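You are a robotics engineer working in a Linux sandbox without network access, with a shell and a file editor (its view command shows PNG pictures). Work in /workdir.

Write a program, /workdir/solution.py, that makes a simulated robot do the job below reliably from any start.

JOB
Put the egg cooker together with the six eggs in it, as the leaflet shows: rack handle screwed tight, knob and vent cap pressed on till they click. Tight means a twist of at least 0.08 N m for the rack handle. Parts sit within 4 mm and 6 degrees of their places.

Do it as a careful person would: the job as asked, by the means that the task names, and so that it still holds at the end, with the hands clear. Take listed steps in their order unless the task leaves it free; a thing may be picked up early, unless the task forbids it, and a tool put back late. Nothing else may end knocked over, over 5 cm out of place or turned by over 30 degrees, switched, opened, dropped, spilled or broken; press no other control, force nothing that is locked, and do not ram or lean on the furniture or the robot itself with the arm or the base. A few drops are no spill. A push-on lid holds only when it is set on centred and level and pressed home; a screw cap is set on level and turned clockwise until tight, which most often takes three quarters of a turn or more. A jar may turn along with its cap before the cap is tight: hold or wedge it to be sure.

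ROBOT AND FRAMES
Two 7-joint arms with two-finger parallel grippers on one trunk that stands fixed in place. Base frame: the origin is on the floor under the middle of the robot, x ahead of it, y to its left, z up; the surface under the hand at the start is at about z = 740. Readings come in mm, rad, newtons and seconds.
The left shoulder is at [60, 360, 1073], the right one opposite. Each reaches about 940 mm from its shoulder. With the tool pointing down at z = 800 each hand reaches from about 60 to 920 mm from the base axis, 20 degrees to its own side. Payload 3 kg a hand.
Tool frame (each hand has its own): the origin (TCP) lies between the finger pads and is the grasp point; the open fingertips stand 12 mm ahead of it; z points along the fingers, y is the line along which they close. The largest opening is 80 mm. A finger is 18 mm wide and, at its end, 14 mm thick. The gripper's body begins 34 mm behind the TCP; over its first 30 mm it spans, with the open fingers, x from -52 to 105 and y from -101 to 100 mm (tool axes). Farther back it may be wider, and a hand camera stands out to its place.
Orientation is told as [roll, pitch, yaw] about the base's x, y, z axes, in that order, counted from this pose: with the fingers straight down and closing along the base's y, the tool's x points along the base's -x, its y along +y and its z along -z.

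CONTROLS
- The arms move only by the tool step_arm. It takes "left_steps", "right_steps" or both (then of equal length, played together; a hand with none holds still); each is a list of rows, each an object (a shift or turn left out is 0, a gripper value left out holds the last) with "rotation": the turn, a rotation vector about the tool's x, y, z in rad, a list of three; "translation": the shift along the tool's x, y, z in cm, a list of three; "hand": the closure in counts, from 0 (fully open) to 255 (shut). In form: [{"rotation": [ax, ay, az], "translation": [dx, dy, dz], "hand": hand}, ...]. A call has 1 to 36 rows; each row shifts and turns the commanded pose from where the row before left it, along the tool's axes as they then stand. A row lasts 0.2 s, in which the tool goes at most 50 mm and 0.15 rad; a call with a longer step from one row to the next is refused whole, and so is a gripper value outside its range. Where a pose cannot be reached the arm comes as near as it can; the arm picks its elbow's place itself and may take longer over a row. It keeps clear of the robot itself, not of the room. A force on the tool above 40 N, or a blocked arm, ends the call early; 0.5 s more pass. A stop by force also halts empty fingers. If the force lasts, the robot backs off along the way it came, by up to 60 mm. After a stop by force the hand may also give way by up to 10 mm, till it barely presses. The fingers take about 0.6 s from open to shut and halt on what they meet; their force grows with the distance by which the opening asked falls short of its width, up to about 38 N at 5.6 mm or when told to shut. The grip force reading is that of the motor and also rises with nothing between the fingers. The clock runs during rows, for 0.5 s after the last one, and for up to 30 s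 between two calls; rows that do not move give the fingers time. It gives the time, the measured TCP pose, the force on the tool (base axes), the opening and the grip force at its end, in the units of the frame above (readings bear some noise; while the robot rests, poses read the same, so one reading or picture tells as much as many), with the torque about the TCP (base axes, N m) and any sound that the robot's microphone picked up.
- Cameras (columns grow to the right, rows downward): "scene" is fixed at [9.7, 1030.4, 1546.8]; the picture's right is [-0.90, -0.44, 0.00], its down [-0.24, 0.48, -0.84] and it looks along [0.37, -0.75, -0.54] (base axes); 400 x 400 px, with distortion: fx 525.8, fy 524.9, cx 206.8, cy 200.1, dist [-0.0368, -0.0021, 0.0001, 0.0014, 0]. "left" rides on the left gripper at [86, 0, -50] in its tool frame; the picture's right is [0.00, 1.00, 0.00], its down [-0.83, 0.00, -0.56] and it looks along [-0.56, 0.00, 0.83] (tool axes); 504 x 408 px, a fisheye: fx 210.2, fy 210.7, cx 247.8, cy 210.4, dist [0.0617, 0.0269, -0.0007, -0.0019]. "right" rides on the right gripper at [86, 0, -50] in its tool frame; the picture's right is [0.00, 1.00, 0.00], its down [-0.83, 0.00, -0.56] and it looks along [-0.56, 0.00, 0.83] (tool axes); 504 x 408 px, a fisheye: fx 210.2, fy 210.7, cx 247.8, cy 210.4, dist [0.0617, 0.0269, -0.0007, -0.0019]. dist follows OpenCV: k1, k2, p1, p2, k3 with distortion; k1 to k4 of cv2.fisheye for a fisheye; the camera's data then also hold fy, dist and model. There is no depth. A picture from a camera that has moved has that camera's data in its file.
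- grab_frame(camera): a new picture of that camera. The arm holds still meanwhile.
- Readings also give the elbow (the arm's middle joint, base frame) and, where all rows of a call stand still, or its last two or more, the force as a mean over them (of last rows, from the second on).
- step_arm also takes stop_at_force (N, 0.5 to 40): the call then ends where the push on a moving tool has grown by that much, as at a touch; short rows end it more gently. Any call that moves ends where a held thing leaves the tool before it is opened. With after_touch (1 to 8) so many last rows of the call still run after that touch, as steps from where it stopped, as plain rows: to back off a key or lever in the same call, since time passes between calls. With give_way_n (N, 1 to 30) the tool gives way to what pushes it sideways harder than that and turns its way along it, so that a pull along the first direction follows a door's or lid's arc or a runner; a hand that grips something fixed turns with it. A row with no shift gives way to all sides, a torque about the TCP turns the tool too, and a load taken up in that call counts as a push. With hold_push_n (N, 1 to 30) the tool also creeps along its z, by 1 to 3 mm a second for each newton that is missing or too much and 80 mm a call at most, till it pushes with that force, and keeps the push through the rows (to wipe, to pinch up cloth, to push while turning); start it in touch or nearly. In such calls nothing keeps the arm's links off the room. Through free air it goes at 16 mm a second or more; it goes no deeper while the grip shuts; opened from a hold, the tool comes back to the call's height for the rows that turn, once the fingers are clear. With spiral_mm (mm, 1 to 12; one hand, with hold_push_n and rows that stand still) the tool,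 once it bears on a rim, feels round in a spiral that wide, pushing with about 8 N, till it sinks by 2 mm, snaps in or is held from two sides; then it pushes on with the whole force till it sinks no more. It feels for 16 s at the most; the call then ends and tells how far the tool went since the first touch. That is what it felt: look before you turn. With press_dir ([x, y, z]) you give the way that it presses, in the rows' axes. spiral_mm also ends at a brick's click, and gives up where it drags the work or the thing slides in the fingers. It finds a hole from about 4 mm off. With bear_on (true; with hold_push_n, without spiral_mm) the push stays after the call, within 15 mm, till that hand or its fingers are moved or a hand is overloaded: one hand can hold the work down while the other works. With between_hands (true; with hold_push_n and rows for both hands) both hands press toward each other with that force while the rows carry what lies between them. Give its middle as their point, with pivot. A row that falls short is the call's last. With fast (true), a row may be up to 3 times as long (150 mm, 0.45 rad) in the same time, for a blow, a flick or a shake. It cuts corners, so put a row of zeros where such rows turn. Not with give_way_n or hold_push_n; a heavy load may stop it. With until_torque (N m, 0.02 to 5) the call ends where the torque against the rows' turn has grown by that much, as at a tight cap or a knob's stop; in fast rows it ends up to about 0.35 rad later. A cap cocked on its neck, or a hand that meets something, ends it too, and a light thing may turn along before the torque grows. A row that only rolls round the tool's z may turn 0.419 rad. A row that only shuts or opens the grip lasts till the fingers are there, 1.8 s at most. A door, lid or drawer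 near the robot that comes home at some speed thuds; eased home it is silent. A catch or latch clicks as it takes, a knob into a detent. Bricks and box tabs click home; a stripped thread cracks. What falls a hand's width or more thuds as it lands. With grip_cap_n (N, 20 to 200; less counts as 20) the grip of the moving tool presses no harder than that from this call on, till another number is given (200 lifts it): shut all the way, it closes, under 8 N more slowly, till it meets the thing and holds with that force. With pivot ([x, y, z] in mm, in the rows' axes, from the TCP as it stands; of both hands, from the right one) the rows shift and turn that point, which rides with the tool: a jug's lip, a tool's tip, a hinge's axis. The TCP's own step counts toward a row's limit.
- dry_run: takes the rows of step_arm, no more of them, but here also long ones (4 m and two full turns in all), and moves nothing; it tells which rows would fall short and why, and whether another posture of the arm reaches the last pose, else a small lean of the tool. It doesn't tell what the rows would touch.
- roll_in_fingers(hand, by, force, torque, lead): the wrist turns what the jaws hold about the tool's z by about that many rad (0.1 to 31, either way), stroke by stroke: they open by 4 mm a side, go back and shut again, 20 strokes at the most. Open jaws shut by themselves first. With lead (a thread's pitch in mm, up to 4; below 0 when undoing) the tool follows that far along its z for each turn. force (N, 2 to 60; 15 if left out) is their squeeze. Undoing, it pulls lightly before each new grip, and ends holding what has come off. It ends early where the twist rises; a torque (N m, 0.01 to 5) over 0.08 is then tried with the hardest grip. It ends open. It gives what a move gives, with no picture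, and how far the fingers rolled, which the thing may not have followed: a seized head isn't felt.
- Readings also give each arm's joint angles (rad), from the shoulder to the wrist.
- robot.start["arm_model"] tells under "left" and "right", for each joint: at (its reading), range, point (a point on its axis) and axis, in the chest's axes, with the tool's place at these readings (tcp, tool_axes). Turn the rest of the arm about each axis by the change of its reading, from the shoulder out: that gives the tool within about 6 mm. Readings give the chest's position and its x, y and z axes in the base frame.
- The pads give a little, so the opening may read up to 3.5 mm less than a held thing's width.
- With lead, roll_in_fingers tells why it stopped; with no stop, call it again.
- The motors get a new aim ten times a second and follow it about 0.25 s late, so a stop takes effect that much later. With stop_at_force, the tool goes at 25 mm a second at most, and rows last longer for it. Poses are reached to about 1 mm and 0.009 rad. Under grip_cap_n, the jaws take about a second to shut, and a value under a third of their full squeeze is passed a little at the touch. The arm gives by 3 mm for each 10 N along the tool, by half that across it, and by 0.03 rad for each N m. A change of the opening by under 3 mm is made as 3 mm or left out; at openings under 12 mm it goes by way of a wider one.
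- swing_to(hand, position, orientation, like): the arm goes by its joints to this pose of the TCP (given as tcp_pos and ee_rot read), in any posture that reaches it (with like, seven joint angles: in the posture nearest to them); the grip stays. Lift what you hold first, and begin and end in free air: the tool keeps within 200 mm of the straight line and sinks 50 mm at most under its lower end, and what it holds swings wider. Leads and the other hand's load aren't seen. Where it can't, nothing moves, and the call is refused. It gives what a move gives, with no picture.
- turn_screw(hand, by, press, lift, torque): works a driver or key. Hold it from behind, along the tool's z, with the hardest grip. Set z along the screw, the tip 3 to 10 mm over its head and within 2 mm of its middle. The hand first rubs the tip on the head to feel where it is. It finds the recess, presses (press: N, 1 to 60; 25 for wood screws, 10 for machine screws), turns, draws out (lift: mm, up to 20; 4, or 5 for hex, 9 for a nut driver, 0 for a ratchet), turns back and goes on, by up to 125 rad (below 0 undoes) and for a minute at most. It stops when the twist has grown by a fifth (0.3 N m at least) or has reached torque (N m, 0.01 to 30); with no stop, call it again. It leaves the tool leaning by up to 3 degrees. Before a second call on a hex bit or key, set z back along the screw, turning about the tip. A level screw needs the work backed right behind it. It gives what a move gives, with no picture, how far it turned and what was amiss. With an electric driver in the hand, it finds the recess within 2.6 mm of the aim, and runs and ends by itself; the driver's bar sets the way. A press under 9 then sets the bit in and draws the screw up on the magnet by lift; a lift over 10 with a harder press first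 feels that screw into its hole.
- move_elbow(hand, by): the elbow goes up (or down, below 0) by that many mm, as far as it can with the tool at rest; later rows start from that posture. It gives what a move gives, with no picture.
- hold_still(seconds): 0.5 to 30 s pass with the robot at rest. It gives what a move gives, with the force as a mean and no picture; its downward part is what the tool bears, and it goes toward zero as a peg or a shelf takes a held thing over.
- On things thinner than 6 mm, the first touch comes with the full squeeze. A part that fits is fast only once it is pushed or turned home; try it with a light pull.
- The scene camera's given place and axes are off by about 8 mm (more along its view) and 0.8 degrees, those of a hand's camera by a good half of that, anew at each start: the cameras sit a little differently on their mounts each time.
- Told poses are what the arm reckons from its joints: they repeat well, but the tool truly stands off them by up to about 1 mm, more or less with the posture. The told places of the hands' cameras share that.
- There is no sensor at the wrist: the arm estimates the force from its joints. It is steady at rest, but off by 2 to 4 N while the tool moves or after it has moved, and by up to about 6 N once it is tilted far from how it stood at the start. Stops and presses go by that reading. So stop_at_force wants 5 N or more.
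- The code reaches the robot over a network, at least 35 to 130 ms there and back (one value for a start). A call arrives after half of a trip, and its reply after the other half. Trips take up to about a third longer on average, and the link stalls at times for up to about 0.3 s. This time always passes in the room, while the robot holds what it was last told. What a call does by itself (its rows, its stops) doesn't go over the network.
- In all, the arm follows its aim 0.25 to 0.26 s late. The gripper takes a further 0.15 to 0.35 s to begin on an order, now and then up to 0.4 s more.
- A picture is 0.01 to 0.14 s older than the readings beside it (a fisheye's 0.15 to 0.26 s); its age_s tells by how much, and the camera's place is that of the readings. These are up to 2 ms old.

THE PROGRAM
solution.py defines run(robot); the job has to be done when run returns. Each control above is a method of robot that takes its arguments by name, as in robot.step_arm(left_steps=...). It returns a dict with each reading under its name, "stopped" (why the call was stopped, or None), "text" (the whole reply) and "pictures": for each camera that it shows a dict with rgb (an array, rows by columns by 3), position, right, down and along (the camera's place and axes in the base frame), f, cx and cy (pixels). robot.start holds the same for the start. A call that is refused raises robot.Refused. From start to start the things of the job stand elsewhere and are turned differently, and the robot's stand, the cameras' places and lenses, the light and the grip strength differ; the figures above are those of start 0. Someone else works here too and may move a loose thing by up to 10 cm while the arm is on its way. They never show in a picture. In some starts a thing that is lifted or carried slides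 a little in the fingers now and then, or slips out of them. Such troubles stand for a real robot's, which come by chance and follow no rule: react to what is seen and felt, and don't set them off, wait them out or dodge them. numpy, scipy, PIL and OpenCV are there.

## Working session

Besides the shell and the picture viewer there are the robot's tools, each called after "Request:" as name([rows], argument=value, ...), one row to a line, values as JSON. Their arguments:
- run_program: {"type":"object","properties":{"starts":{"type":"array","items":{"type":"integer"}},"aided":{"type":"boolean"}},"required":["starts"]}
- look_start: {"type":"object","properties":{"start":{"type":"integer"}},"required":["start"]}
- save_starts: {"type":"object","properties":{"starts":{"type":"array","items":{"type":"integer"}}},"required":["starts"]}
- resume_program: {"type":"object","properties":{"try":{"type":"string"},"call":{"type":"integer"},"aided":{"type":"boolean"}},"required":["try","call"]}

Start 0 reads:
time_s: 0.0
left_tcp_pos: [487.5, 199.1, 1089.7]
left_ee_rot: [0.0, 0.0, 0.0]
left_ft_force: [0.0, 0.0, 0.0]
left_moment: [0.0, 0.0, 0.0]
left_width: 80.2
left_gripper_force: 0.1
left_joint angles: [0.202, -0.291, 0.148, 2.335, 0.047, 1.094, 0.321]
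left_elbow: [44.9, 351.0, 1399.0]
right_tcp_pos: [450.0, -258.6, 1060.2]
right_ee_rot: [0.0, 0.0, 0.0]
right_ft_force: [0.0, 0.0, 0.0]
right_moment: [0.0, 0.0, 0.0]
right_width: 80.2
right_gripper_force: 0.0
right_joint angles: [0.157, -0.431, 0.094, 2.541, 0.045, 1.03, 0.218]
right_elbow: [2.1, -361.1, 1394.1]
chest position: [0.0, 0.1, 1073.2]
chest axes: [[1.0, -0.0002, 0.0], [0.0002, 1.0, 0.0], [0.0, 0.0, 1.0]]
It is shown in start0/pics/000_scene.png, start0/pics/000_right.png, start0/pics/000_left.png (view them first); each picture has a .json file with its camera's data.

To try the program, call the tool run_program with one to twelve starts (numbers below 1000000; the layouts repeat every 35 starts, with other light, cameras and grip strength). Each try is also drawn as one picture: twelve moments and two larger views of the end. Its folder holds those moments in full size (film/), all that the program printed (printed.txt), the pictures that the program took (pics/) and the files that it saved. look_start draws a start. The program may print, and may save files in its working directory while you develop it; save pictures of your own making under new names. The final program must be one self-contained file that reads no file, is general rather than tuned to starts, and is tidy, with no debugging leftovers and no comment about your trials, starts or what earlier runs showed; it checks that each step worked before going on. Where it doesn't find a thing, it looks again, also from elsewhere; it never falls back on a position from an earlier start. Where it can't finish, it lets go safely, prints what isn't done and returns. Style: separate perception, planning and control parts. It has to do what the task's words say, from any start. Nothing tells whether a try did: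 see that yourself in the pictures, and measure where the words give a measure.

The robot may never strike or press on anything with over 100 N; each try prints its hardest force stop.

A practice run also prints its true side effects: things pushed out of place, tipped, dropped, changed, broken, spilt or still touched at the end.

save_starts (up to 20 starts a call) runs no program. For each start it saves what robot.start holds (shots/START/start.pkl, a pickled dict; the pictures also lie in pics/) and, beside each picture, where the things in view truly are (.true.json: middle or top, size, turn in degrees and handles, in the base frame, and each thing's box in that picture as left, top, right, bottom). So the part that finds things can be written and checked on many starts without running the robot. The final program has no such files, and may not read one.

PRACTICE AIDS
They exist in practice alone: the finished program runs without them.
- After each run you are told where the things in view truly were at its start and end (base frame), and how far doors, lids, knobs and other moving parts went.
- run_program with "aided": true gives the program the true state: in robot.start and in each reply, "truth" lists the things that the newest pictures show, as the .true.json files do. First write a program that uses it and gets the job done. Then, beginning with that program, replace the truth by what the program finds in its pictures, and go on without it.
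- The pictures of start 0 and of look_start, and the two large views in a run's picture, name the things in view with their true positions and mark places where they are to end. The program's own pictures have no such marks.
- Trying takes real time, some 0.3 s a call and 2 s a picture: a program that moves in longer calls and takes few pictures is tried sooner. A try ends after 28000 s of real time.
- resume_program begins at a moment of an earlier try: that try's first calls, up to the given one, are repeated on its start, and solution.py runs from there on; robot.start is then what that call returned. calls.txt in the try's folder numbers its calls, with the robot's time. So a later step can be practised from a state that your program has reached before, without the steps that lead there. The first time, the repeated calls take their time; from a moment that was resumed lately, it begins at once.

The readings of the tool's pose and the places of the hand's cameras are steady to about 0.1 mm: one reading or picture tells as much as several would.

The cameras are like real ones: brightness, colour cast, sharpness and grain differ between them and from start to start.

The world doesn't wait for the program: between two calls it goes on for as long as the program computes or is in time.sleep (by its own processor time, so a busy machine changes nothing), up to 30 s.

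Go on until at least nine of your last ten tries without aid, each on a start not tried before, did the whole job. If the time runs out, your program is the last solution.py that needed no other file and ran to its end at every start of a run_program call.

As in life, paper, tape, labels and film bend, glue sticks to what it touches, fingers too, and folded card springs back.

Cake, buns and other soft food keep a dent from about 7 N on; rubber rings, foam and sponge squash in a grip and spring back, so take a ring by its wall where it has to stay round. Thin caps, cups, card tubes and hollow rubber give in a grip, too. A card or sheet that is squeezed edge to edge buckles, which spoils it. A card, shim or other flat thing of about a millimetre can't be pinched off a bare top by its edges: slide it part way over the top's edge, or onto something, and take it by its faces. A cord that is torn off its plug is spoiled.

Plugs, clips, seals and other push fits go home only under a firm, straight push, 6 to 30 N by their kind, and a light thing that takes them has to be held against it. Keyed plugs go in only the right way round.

```bash
cd /workdir; ls -laR . | head -50; cat start0/pics/*.json; nproc; free -g; python3 -c "import cv2, scipy, numpy; print(cv2.__version__, scipy.__version__, numpy.__version__)"; python3 --version
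```

```text
.:
total 16
drwxr-xr-x  4 agent agent 4096 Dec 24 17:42 .
drwxr-xr-x 22 root  root  4096 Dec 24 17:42 ..
drwxr-xr-x  2 agent agent 4096 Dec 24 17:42 pics
drwxr-xr-x  3 agent agent 4096 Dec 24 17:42 start0

./pics:
total 8
drwxr-xr-x 2 agent agent 4096 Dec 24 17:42 .
drwxr-xr-x 4 agent agent 4096 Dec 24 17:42 ..

./start0:
total 12
drwxr-xr-x 3 agent agent 4096 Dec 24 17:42 .
drwxr-xr-x 4 agent agent 4096 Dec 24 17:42 ..
drwxr-xr-x 2 agent agent 4096 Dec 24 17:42 pics

./start0/pics:
total 932
drwxr-xr-x 2 agent agent   4096 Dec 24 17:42 .
drwxr-xr-x 3 agent agent   4096 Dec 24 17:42 ..
-rw-r--r-- 1 agent agent    268 Jan  1  1970 000_left.json
-rw-r--r-- 1 agent agent 302671 Jan  1  1970 000_left.png
-rw-r--r-- 1 agent agent    270 Jan  1  1970 000_right.json
-rw-r--r-- 1 agent agent 341240 Jan  1  1970 000_right.png
-rw-r--r-- 1 agent agent    271 Jan  1  1970 000_scene.json
-rw-r--r-- 1 agent agent 286074 Jan  1  1970 000_scene.png
{"position": [400.2, 198.6, 1139.5], "right": [0.0003, 1.0, 0.0002], "down": [0.8268, -0.0004, 0.5624], "along": [0.5624, -0.0, -0.8268], "f": 210.2, "cx": 247.8, "cy": 210.4, "fy": 210.7, "dist": [0.0617, 0.0269, -0.0007, -0.0019], "model": "fisheye", "age_s": 0.184}{"position": [364.4, -258.5, 1111.5], "right": [0.0002, 1.0, 0.001], "down": [0.8273, -0.0008, 0.5618], "along": [0.5618, 0.0007, -0.8273], "f": 210.2, "cx": 247.8, "cy": 210.4, "fy": 210.7, "dist": [0.0617, 0.0269, -0.0007, -0.0019], "model": "fisheye", "age_s": 0.234}{"position": [9.7, 1030.4, 1546.8], "right": [-0.896, -0.444, 0.0], "down": [-0.2402, 0.4847, -0.841], "along": [0.3734, -0.7536, -0.541], "f": 525.8, "cx": 206.8, "cy": 200.1, "fy": 524.9, "dist": [-0.0368, -0.0021, 0.0001, 0.0014, 0], "model": "radial", "age_s": 0.014}2
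               total        used        free      shared  buff/cache   available
Mem:               3           0           3           0           0           3
Swap:              0           0           0
4.12.0 1.16.1 2.3.5
Python 3.13.15
```

View /workdir/start0/pics/000_scene.png

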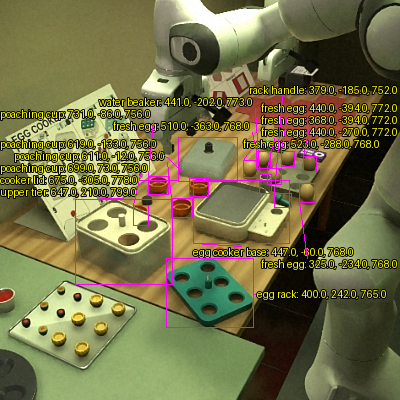

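View /workdir/start0/pics/000_left.png

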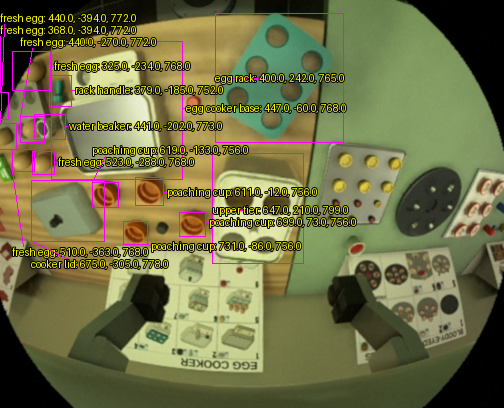

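View /workdir/start0/pics/000_right.png

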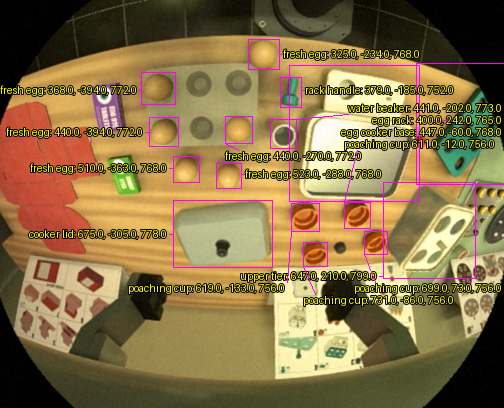

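Request:
save_starts(starts=[0,1,2,3,4,5,6,7,8,9,10,11])

```text
shots/0: start.pkl, pics/000_scene.true.json, pics/000_right.true.json, pics/000_left.true.json
shots/1: start.pkl, pics/000_scene.true.json, pics/000_right.true.json, pics/000_left.true.json
shots/2: start.pkl, pics/000_scene.true.json, pics/000_right.true.json, pics/000_left.true.json
shots/3: start.pkl, pics/000_scene.true.json, pics/000_right.true.json, pics/000_left.true.json
shots/4: start.pkl, pics/000_scene.true.json, pics/000_right.true.json, pics/000_left.true.json
shots/5: start.pkl, pics/000_scene.true.json, pics/000_right.true.json, pics/000_left.true.json
shots/6: start.pkl, pics/000_scene.true.json, pics/000_right.true.json, pics/000_left.true.json
shots/7: start.pkl, pics/000_scene.true.json, pics/000_right.true.json, pics/000_left.true.json
shots/8: start.pkl, pics/000_scene.true.json, pics/000_right.true.json, pics/000_left.true.json
shots/9: start.pkl, pics/000_scene.true.json, pics/000_right.true.json, pics/000_left.true.json
shots/10: start.pkl, pics/000_scene.true.json, pics/000_right.true.json, pics/000_left.true.json
shots/11: start.pkl, pics/000_scene.true.json, pics/000_right.true.json, pics/000_left.true.json
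```

```bash
cd /workdir; ls -R shots/0; python3 -c "
import json,pickle
for c in ['scene','left','right']:
    d=json.load(open(f'shots/0/pics/000_{c}.true.json'))
    print(c, type(d))
    if isinstance(d,dict):
        for k,v in d.items(): print(k,v)
    else:
        for v in d: print(v)
s=pickle.load(open('shots/0/start.pkl','rb'))
for k,v in s.items():
    if k!='pictures': print(k,':',v)
print({k:(v if k!='rgb' else v.shape) for k,v in s['pictures']['left'].items()})
"
```

```text
shots/0:
pics
start.pkl

shots/0/pics:
000_left.json
000_left.png
000_left.true.json
000_right.json
000_right.png
000_right.true.json
000_scene.json
000_scene.png
000_scene.true.json
scene <class 'dict'>
time_s 0.0
things [{'name': 'egg cooker base', 'centre': [447.0, -60.0, 768.0], 'size': [208.0, 219.0, 56.0], 'yaw': -90.0, 'tilt': 0, 'foot_top_z': [740.0, 796.0], 'box': [193, 180, 289, 243]}, {'name': 'egg rack', 'centre': [400.0, 242.0, 765.0], 'size': [184.0, 130.0, 51.0], 'yaw': -32.0, 'tilt': 0, 'foot_top_z': [740.0, 791.0], 'box': [166, 258, 253, 327]}, {'name': 'fresh egg', 'centre': [523.0, -288.0, 768.0], 'size': [43.0, 43.0, 56.0], 'yaw': -126.0, 'tilt': 0, 'foot_top_z': [740.0, 796.0], 'box': [243, 160, 257, 177]}, {'name': 'fresh egg', 'centre': [440.0, -270.0, 772.0], 'size': [43.0, 43.0, 56.0], 'yaw': -90.0, 'tilt': 0, 'foot_top_z': [744.0, 800.0], 'box': [267, 168, 281, 184]}, {'name': 'fresh egg', 'centre': [325.0, -234.0, 768.0], 'size': [43.0, 43.0, 56.0], 'yaw': 74.0, 'tilt': 0, 'foot_top_z': [740.0, 796.0], 'box': [299, 183, 315, 202]}, {'name': 'fresh egg', 'centre': [510.0, -363.0, 768.0], 'size': [43.0, 43.0, 56.0], 'yaw': -99.0, 'tilt': 0, 'foot_top_z': [740.0, 796.0], 'box': [256, 151, 270, 168]}, {'name': 'fresh egg', 'centre': [368.0, -394.0, 772.0], 'size':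 [43.0, 43.0, 56.0], 'yaw': -90.0, 'tilt': 0, 'foot_top_z': [744.0, 800.0], 'box': [303, 156, 316, 171]}, {'name': 'fresh egg', 'centre': [440.0, -394.0, 772.0], 'size': [43.0, 43.0, 56.0], 'yaw': -90.0, 'tilt': 0, 'foot_top_z': [744.0, 800.0], 'box': [281, 151, 294, 166]}, {'name': 'upper tier', 'centre': [647.0, 210.0, 799.0], 'size': [204.0, 150.0, 118.0], 'yaw': 172.0, 'tilt': 0, 'foot_top_z': [740.0, 858.0], 'box': [75, 199, 172, 284]}, {'name': 'poaching cup', 'centre': [699.0, 73.0, 756.0], 'size': [57.0, 57.0, 32.0], 'yaw': 172.0, 'tilt': 0, 'foot_top_z': [740.0, 772.0], 'box': [133, 205, 148, 225]}, {'name': 'poaching cup', 'centre': [611.0, -12.0, 756.0], 'size': [57.0, 57.0, 32.0], 'yaw': -67.0, 'tilt': 0, 'foot_top_z': [740.0, 772.0], 'box': [171, 198, 192, 217]}, {'name': 'poaching cup', 'centre': [619.0, -133.0, 756.0], 'size': [57.0, 57.0, 32.0], 'yaw': -97.0, 'tilt': 0, 'foot_top_z': [740.0, 772.0], 'box': [189, 178, 208, 196]}, {'name': 'poaching cup', 'centre': [731.0, -86.0, 756.0], 'size': [57.0, 57.0, 32.0], 'yaw': 23.0, 'tilt': 0, 'foot_top_z': [740.0, 772.0], 'box': [148, 176, 168, 194]}, {'name': 'cooker lid', 'centre': [675.0, -305.0, 778.0], 'size': [204.0, 150.0, 77.0], 'yaw': -81.0, 'tilt': 0, 'foot_top_z': [740.0, 817.0], 'box': [178, 137, 237, 181]}, {'name': 'water beaker', 'centre': [441.0, -202.0, 773.0], 'size': [34.0, 32.0, 66.0], 'yaw': -85.0, 'tilt': 0, 'foot_top_z': [740.0, 806.0], 'box': [259, 174, 271, 193]}, {'name': 'rack handle', 'centre': [379.0, -185.0, 752.0], 'size': [28.0, 28.0, 44.0], 'yaw': 109.0, 'tilt': 78, 'foot_top_z': [729.0, 774.0], 'box': [274, 193, 291, 207]}]
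left <class 'dict'>
time_s 0.0
things [{'name': 'egg cooker base', 'centre': [447.0, -60.0, 768.0], 'size': [208.0, 219.0, 56.0], 'yaw': -90.0, 'tilt': 0, 'foot_top_z': [740.0, 796.0], 'box': [51, 41, 182, 179]}, {'name': 'egg rack', 'centre': [400.0, 242.0, 765.0], 'size': [184.0, 130.0, 51.0], 'yaw': -32.0, 'tilt': 0, 'foot_top_z': [740.0, 791.0], 'box': [215, 13, 343, 142]}, {'name': 'fresh egg', 'centre': [523.0, -288.0, 768.0], 'size': [43.0, 43.0, 56.0], 'yaw': -126.0, 'tilt': 0, 'foot_top_z': [740.0, 796.0], 'box': [32, 151, 54, 174]}, {'name': 'fresh egg', 'centre': [440.0, -270.0, 772.0], 'size': [43.0, 43.0, 56.0], 'yaw': -90.0, 'tilt': 0, 'foot_top_z': [744.0, 800.0], 'box': [20, 116, 44, 142]}, {'name': 'fresh egg', 'centre': [325.0, -234.0, 768.0], 'size': [43.0, 43.0, 56.0], 'yaw': 74.0, 'tilt': 0, 'foot_top_z': [740.0, 796.0], 'box': [12, 51, 50, 90]}, {'name': 'fresh egg', 'centre': [510.0, -363.0, 768.0], 'size': [43.0, 43.0, 56.0], 'yaw': -99.0, 'tilt': 0, 'foot_top_z': [740.0, 796.0], 'box': [12, 149, 34, 171]}, {'name': 'fresh egg', 'centre': [368.0, -394.0, 772.0], 'size': [43.0, 43.0, 56.0], 'yaw': -90.0, 'tilt': 0, 'foot_top_z': [744.0, 800.0], 'box': [-10, 92, 8, 119]}, {'name': 'fresh egg', 'centre': [440.0, -394.0, 772.0], 'size': [43.0, 43.0, 56.0], 'yaw': -90.0, 'tilt': 0, 'foot_top_z': [744.0, 800.0], 'box': [-8, 123, 16, 149]}, {'name': 'upper tier', 'centre': [647.0, 210.0, 799.0], 'size': [204.0, 150.0, 118.0], 'yaw': 172.0, 'tilt': 0, 'foot_top_z': [740.0, 858.0], 'box': [212, 153, 303, 263]}, {'name': 'poaching cup', 'centre': [699.0, 73.0, 756.0], 'size': [57.0, 57.0, 32.0], 'yaw': 172.0, 'tilt': 0, 'foot_top_z': [740.0, 772.0], 'box': [179, 212, 205, 236]}, {'name': 'poaching cup', 'centre': [611.0, -12.0, 756.0], 'size': [57.0, 57.0,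 32.0], 'yaw': -67.0, 'tilt': 0, 'foot_top_z': [740.0, 772.0], 'box': [135, 177, 163, 205]}, {'name': 'poaching cup', 'centre': [619.0, -133.0, 756.0], 'size': [57.0, 57.0, 32.0], 'yaw': -97.0, 'tilt': 0, 'foot_top_z': [740.0, 772.0], 'box': [92, 182, 118, 207]}, {'name': 'poaching cup', 'centre': [731.0, -86.0, 756.0], 'size': [57.0, 57.0, 32.0], 'yaw': 23.0, 'tilt': 0, 'foot_top_z': [740.0, 772.0], 'box': [123, 221, 147, 244]}, {'name': 'cooker lid', 'centre': [675.0, -305.0, 778.0], 'size': [204.0, 150.0, 77.0], 'yaw': -81.0, 'tilt': 0, 'foot_top_z': [740.0, 817.0], 'box': [31, 180, 104, 241]}, {'name': 'water beaker', 'centre': [441.0, -202.0, 773.0], 'size': [34.0, 32.0, 66.0], 'yaw': -85.0, 'tilt': 0, 'foot_top_z': [740.0, 806.0], 'box': [34, 114, 65, 139]}, {'name': 'rack handle', 'centre': [379.0, -185.0, 752.0], 'size': [28.0, 28.0, 44.0], 'yaw': 109.0, 'tilt': 78, 'foot_top_z': [729.0, 774.0], 'box': [49, 75, 71, 106]}]
right <class 'dict'>
time_s 0.0
things [{'name': 'egg cooker base', 'centre': [447.0, -60.0, 768.0], 'size': [208.0, 219.0, 56.0], 'yaw': -90.0, 'tilt': 0, 'foot_top_z': [740.0, 796.0], 'box': [289, 65, 419, 201]}, {'name': 'egg rack', 'centre': [400.0, 242.0, 765.0], 'size': [184.0, 130.0, 51.0], 'yaw': -32.0, 'tilt': 0, 'foot_top_z': [740.0, 791.0], 'box': [416, 63, 508, 184]}, {'name': 'fresh egg', 'centre': [523.0, -288.0, 768.0], 'size': [43.0, 43.0, 56.0], 'yaw': -126.0, 'tilt': 0, 'foot_top_z': [740.0, 796.0], 'box': [216, 163, 241, 188]}, {'name': 'fresh egg', 'centre': [440.0, -270.0, 772.0], 'size': [43.0, 43.0, 56.0], 'yaw': -90.0, 'tilt': 0, 'foot_top_z': [744.0, 800.0], 'box': [225, 116, 252, 143]}, {'name': 'fresh egg', 'centre': [325.0, -234.0, 768.0], 'size': [43.0, 43.0, 56.0], 'yaw': 74.0, 'tilt': 0, 'foot_top_z': [740.0, 796.0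], 'box': [248, 39, 279, 69]}, {'name': 'fresh egg', 'centre': [510.0, -363.0, 768.0], 'size': [43.0, 43.0, 56.0], 'yaw': -99.0, 'tilt': 0, 'foot_top_z': [740.0, 796.0], 'box': [173, 156, 199, 182]}, {'name': 'fresh egg', 'centre': [368.0, -394.0, 772.0], 'size': [43.0, 43.0, 56.0], 'yaw': -90.0, 'tilt': 0, 'foot_top_z': [744.0, 800.0], 'box': [141, 72, 175, 104]}, {'name': 'fresh egg', 'centre': [440.0, -394.0, 772.0], 'size': [43.0, 43.0, 56.0], 'yaw': -90.0, 'tilt': 0, 'foot_top_z': [744.0, 800.0], 'box': [149, 117, 178, 146]}, {'name': 'upper tier', 'centre': [647.0, 210.0, 799.0], 'size': [204.0, 150.0, 118.0], 'yaw': 172.0, 'tilt': 0, 'foot_top_z': [740.0, 858.0], 'box': [383, 182, 475, 278]}, {'name': 'poaching cup', 'centre': [699.0, 73.0, 756.0], 'size': [57.0, 57.0, 32.0], 'yaw': 172.0, 'tilt': 0, 'foot_top_z': [740.0, 772.0], 'box': [364, 231, 387, 254]}, {'name': 'poaching cup', 'centre': [611.0, -12.0, 756.0], 'size': [57.0, 57.0, 32.0], 'yaw': -67.0, 'tilt': 0, 'foot_top_z': [740.0, 772.0], 'box': [344, 202, 370, 228]}, {'name': 'poaching cup', 'centre': [619.0, -133.0, 756.0], 'size': [57.0, 57.0, 32.0], 'yaw': -97.0, 'tilt': 0, 'foot_top_z': [740.0, 772.0], 'box': [291, 203, 319, 231]}, {'name': 'poaching cup', 'centre': [731.0, -86.0, 756.0], 'size': [57.0, 57.0, 32.0], 'yaw': 23.0, 'tilt': 0, 'foot_top_z': [740.0, 772.0], 'box': [303, 242, 327, 266]}, {'name': 'cooker lid', 'centre': [675.0, -305.0, 778.0], 'size': [204.0, 150.0, 77.0], 'yaw': -81.0, 'tilt': 0, 'foot_top_z': [740.0, 817.0], 'box': [173, 200, 272, 267]}, {'name': 'water beaker', 'centre': [441.0, -202.0, 773.0], 'size': [34.0, 32.0, 66.0], 'yaw': -85.0, 'tilt': 0, 'foot_top_z': [740.0, 806.0], 'box': [270, 119, 296, 148]}, {'name': 'rack handle', 'centre': [379.0, -185.0, 752.0], 'size':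 [28.0, 28.0, 44.0], 'yaw': 109.0, 'tilt': 78, 'foot_top_z': [729.0, 774.0], 'box': [280, 77, 301, 107]}]
stopped : None
text : time_s: 0.0
left_tcp_pos: [487.5, 199.1, 1089.7]
left_ee_rot: [0.0, 0.0, 0.0]
left_ft_force: [0.0, 0.0, 0.0]
left_moment: [0.0, 0.0, 0.0]
left_width: 80.2
left_gripper_force: 0.1
left_joint angles: [0.202, -0.291, 0.148, 2.335, 0.047, 1.094, 0.321]
left_elbow: [44.9, 351.0, 1399.0]
right_tcp_pos: [450.0, -258.6, 1060.2]
right_ee_rot: [0.0, 0.0, 0.0]
right_ft_force: [0.0, 0.0, 0.0]
right_moment: [0.0, 0.0, 0.0]
right_width: 80.2
right_gripper_force: 0.0
right_joint angles: [0.157, -0.431, 0.094, 2.541, 0.045, 1.03, 0.218]
right_elbow: [2.1, -361.1, 1394.1]
chest position: [0.0, 0.1, 1073.2]
chest axes: [[1.0, -0.0002, 0.0], [0.0002, 1.0, 0.0], [0.0, 0.0, 1.0]]
time_s : 0.0
left_tcp_pos : [487.5, 199.1, 1089.7]
left_ee_rot : [0.0, 0.0, 0.0]
left_ft_force : [0.0, 0.0, 0.0]
left_moment : [0.0, 0.0, 0.0]
left_width : 80.2
left_gripper_force : 0.1
left_joint angles : [0.202, -0.291, 0.148, 2.335, 0.047, 1.094, 0.321]
left_elbow : [44.9, 351.0, 1399.0]
right_tcp_pos : [450.0, -258.6, 1060.2]
right_ee_rot : [0.0, 0.0, 0.0]
right_ft_force : [0.0, 0.0, 0.0]
right_moment : [0.0, 0.0, 0.0]
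right_width : 80.2
right_gripper_force : 0.0
right_joint angles : [0.157, -0.431, 0.094, 2.541, 0.045, 1.03, 0.218]
right_elbow : [2.1, -361.1, 1394.1]
chest position : [0.0, 0.1, 1073.2]
chest axes : [[1.0, -0.0002, 0.0], [0.0002, 1.0, 0.0], [0.0, 0.0, 1.0]]
arm_model : {'left': {'at': [0.20176, -0.29077, 0.14783, 2.33455, 0.04765, 1.09432, 0.32132], 'range': [[-2.86234, 2.86234], [-1.72788, 1.72788], [-2.86234, 2.86234], [0.10472, 3.03687], [-2.86234, 2.86234], [-0.57596, 3.12414], [-3.64774, 2.07694]], 'point': [[60.0, 360.0, 0.0], [60.0, 360.0, 0.0], [-28.8, 378.2, 302.7], [45.4, 350.6, 326.1], [403.8, 227.0, 223.6], [403.8, 227.0, 223.6], [487.4, 199.1, 116.7]], 'axis': [[0.0, 0.0, -1.0], [0.2005, 0.9797, 0.0], [0.2809, -0.0575, -0.958], [0.3365, 0.9407, 0.0422], [-0.8435, 0.2811, 0.4578], [0.3161, 0.9487, -0.0001], [-0.0009, 0.0004, 1.0]], 'slides': [False, False, False, False, False, False, False], 'tcp': [487.5, 199.1, 16.7], 'tool_axes': [[-1.0, 0.0003, -0.0009], [0.0003, 1.0, -0.0004], [0.0009, -0.0004, -1.0]]}, 'right': {'at': [0.15656, -0.43075, 0.09338, 2.5419, 0.04555, 1.02887, 0.21817], 'range': [[-2.86234, 2.86234], [-1.72788, 1.72788], [-2.86234, 2.86234], [0.10472, 3.03687], [-2.86234, 2.86234], [-0.57596, 3.12414], [-3.64774, 2.07694]], 'point': [[60.0, -360.0, 0.0], [60.0, -360.0, 0.0], [-70.3, -380.6, 287.1], [2.2, -361.3, 321.4], [364.1, -277.3, 194.1], [364.1, -277.3, 194.1], [450.1, -258.3, 87.1]], 'axis': [[0.0, 0.0, 1.0], [-0.1558, 0.9878, 0.0], [-0.4124, -0.0651, 0.9087], [-0.2389, 0.9703, -0.0389], [0.8366, 0.1853, -0.5155], [-0.2161, 0.9764, 0.0001], [0.0003, 0.0002, -1.0]], 'slides': [False, False, False, False, False, False, False], 'tcp': [450.1, -258.3, -12.9], 'tool_axes': [[-1.0, 0.0002, -0.0003], [0.0002, 1.0, 0.0002], [0.0003, 0.0002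, -1.0]]}}
{'position': array([ 400.2,  198.6, 1139.5]), 'right': array([3.e-04, 1.e+00, 2.e-04]), 'down': array([ 8.268e-01, -4.000e-04,  5.624e-01]), 'along': array([ 0.5624, -0.    , -0.8268]), 'f': 210.2, 'cx': 247.8, 'cy': 210.4, 'fy': 210.7, 'dist': array([ 0.0617,  0.0269, -0.0007, -0.0019]), 'model': 'fisheye', 'age_s': 0.184, 'rgb': (408, 504, 3)}
```

```bash
cd /workdir; mkdir -p v dev; cat > dev/mont.py <<'E'
import sys, cv2, numpy as np
# mont.py out scale cols files...
out, s, cols = sys.argv[1], float(sys.argv[2]), int(sys.argv[3])
ims=[]
for f in sys.argv[4:]:
    crop=None
    if '@' in f:
        f,c=f.split('@'); crop=list(map(int,c.split(',')))
    im=cv2.imread(f)
    if crop: im=im[crop[1]:crop[3],crop[0]:crop[2]]
    ims.append(cv2.resize(im,None,fx=s,fy=s,interpolation=cv2.INTER_CUBIC if s>1 else cv2.INTER_AREA))
h=max(i.shape[0] for i in ims); w=max(i.shape[1] for i in ims)
rows=(len(ims)+cols-1)//cols
M=np.zeros((rows*h,cols*w,3),np.uint8)
for k,i in enumerate(ims):
    M[k//cols*h:k//cols*h+i.shape[0],k%cols*w:k%cols*w+i.shape[1]]=i
cv2.imwrite(out,M)
E
python3 dev/mont.py v/a.png 3 1 shots/0/pics/000_scene.png; python3 dev/mont.py v/b.png 2.6 1 shots/0/pics/000_right.png;python3 dev/mont.py v/c.png 2.6 1 shots/0/pics/000_left.png
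```

```text
(no output)
```

View /workdir/v/a.png

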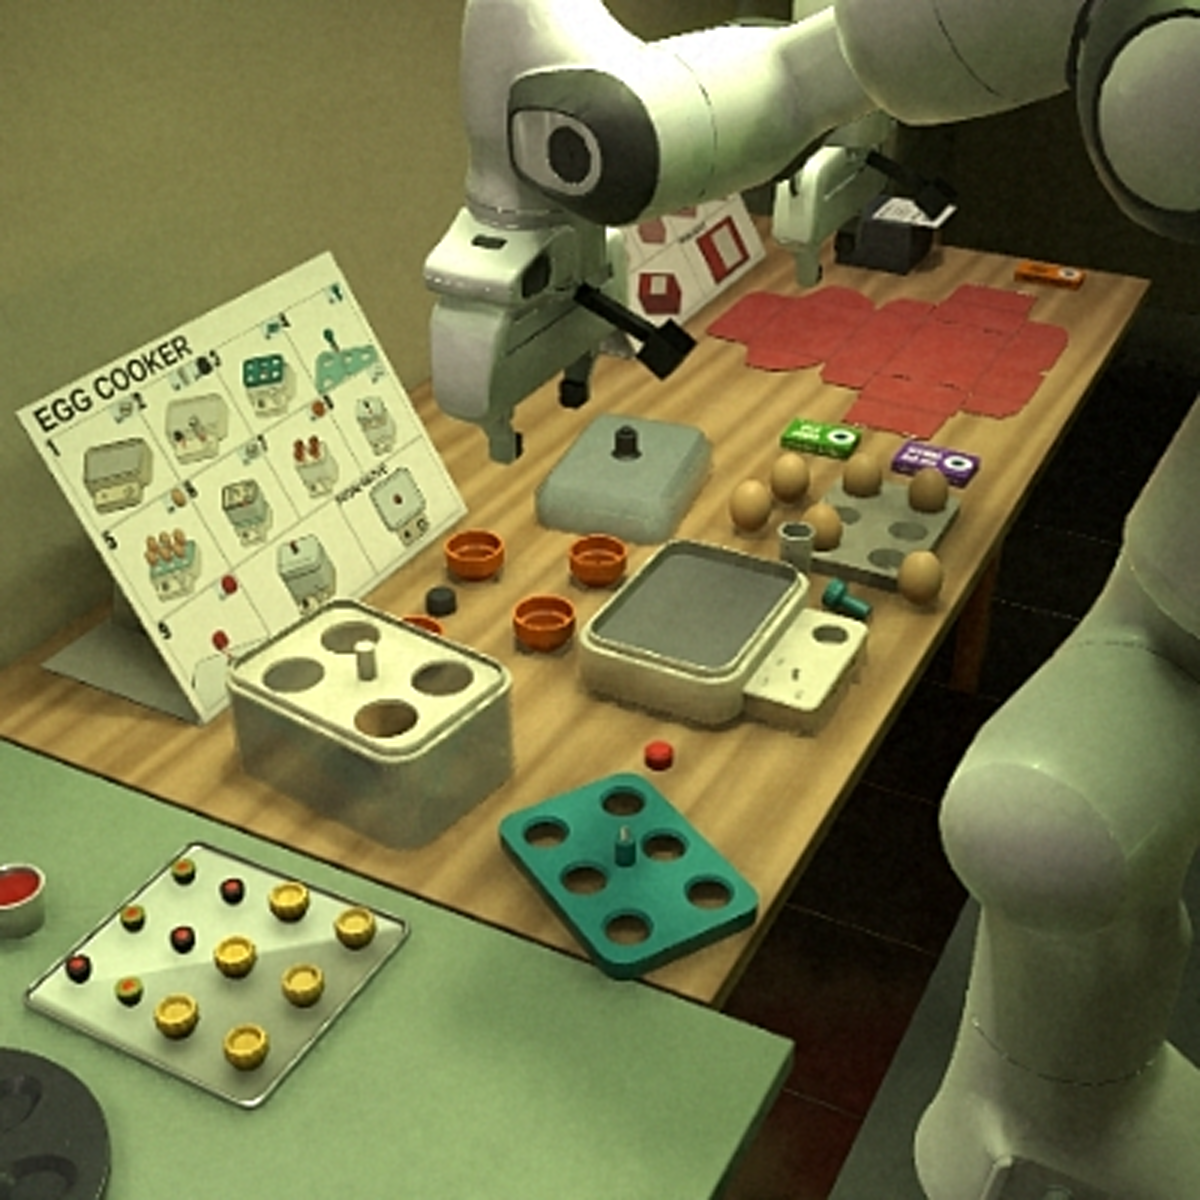

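View /workdir/v/b.png

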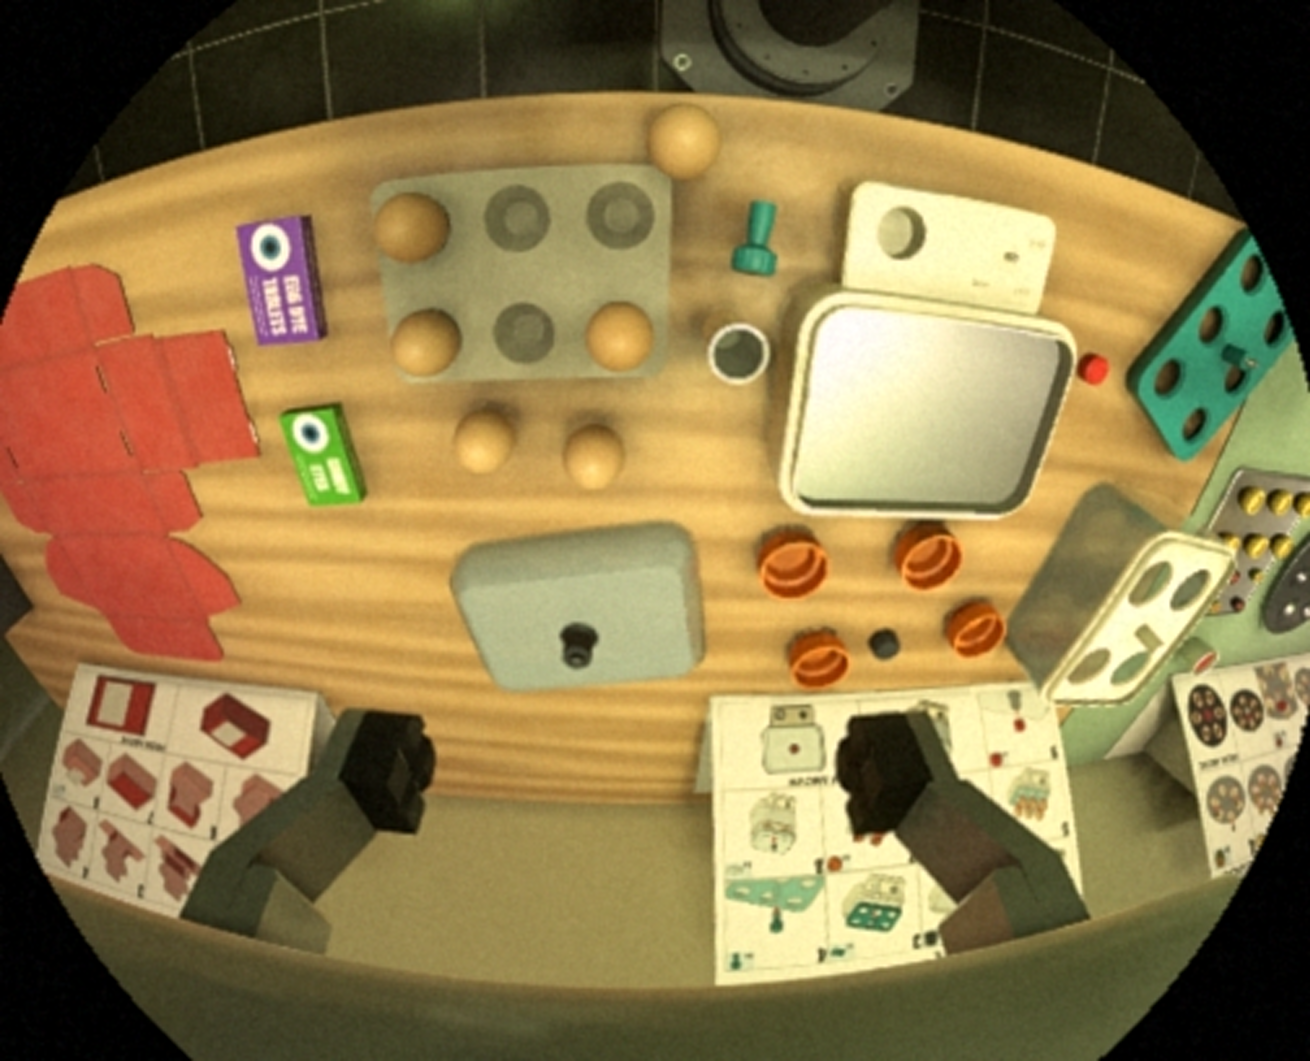

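View /workdir/v/c.png

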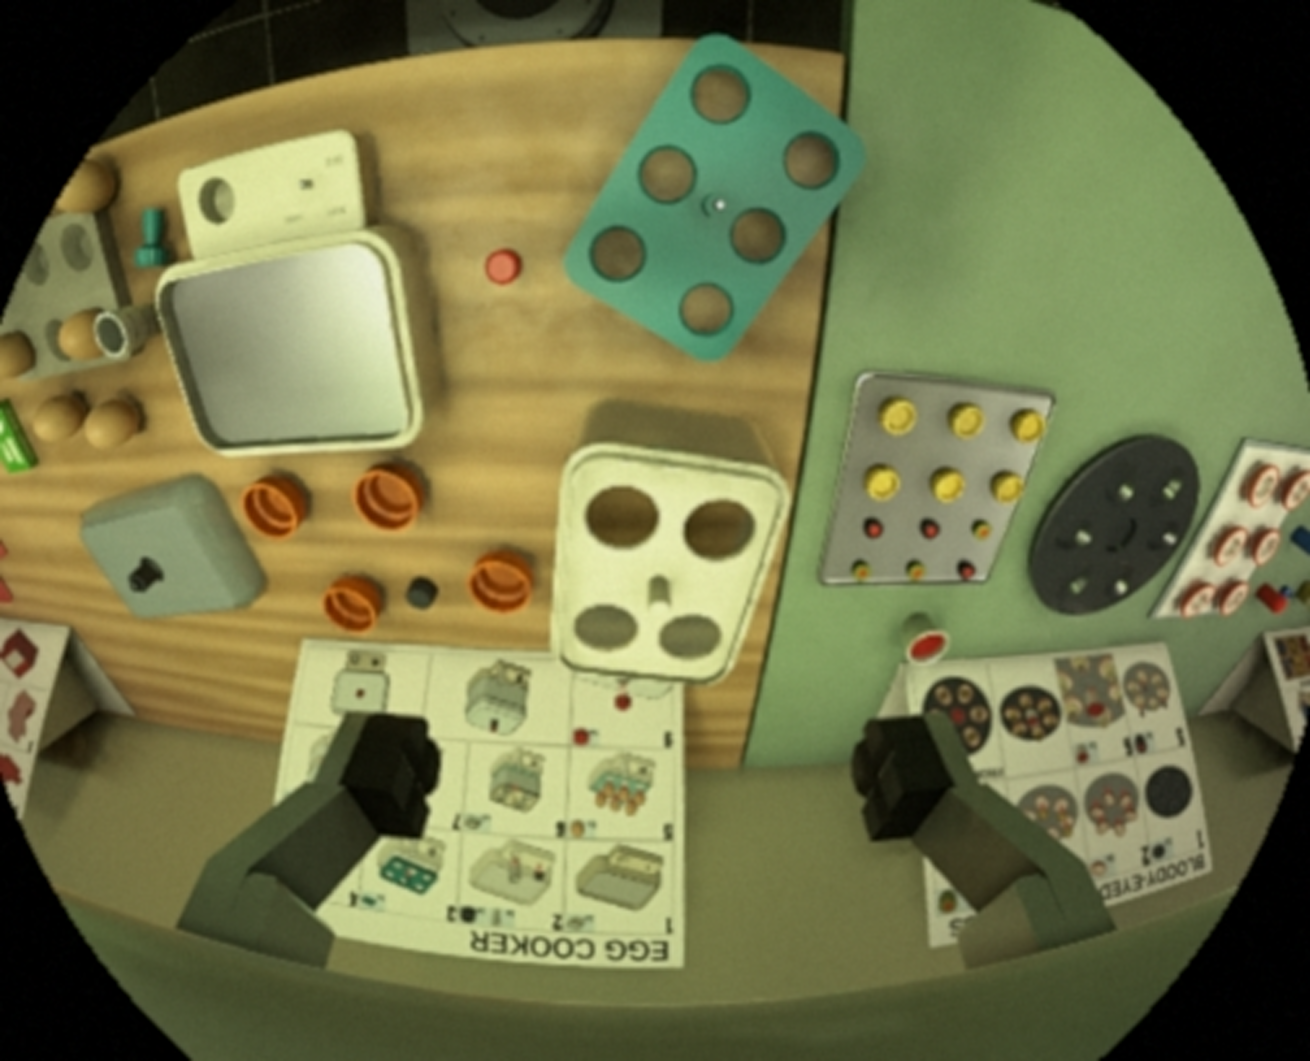

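```bash
cd /workdir; python3 dev/mont.py v/a.png 1.2 4 $(for i in $(seq 0 11); do echo shots/$i/pics/000_scene.png; done); python3 dev/mont.py v/b.png 1 4 $(for i in $(seq 1 6); do echo shots/$i/pics/000_right.png shots/$i/pics/000_left.png; done)
```

```text
(no output)
```

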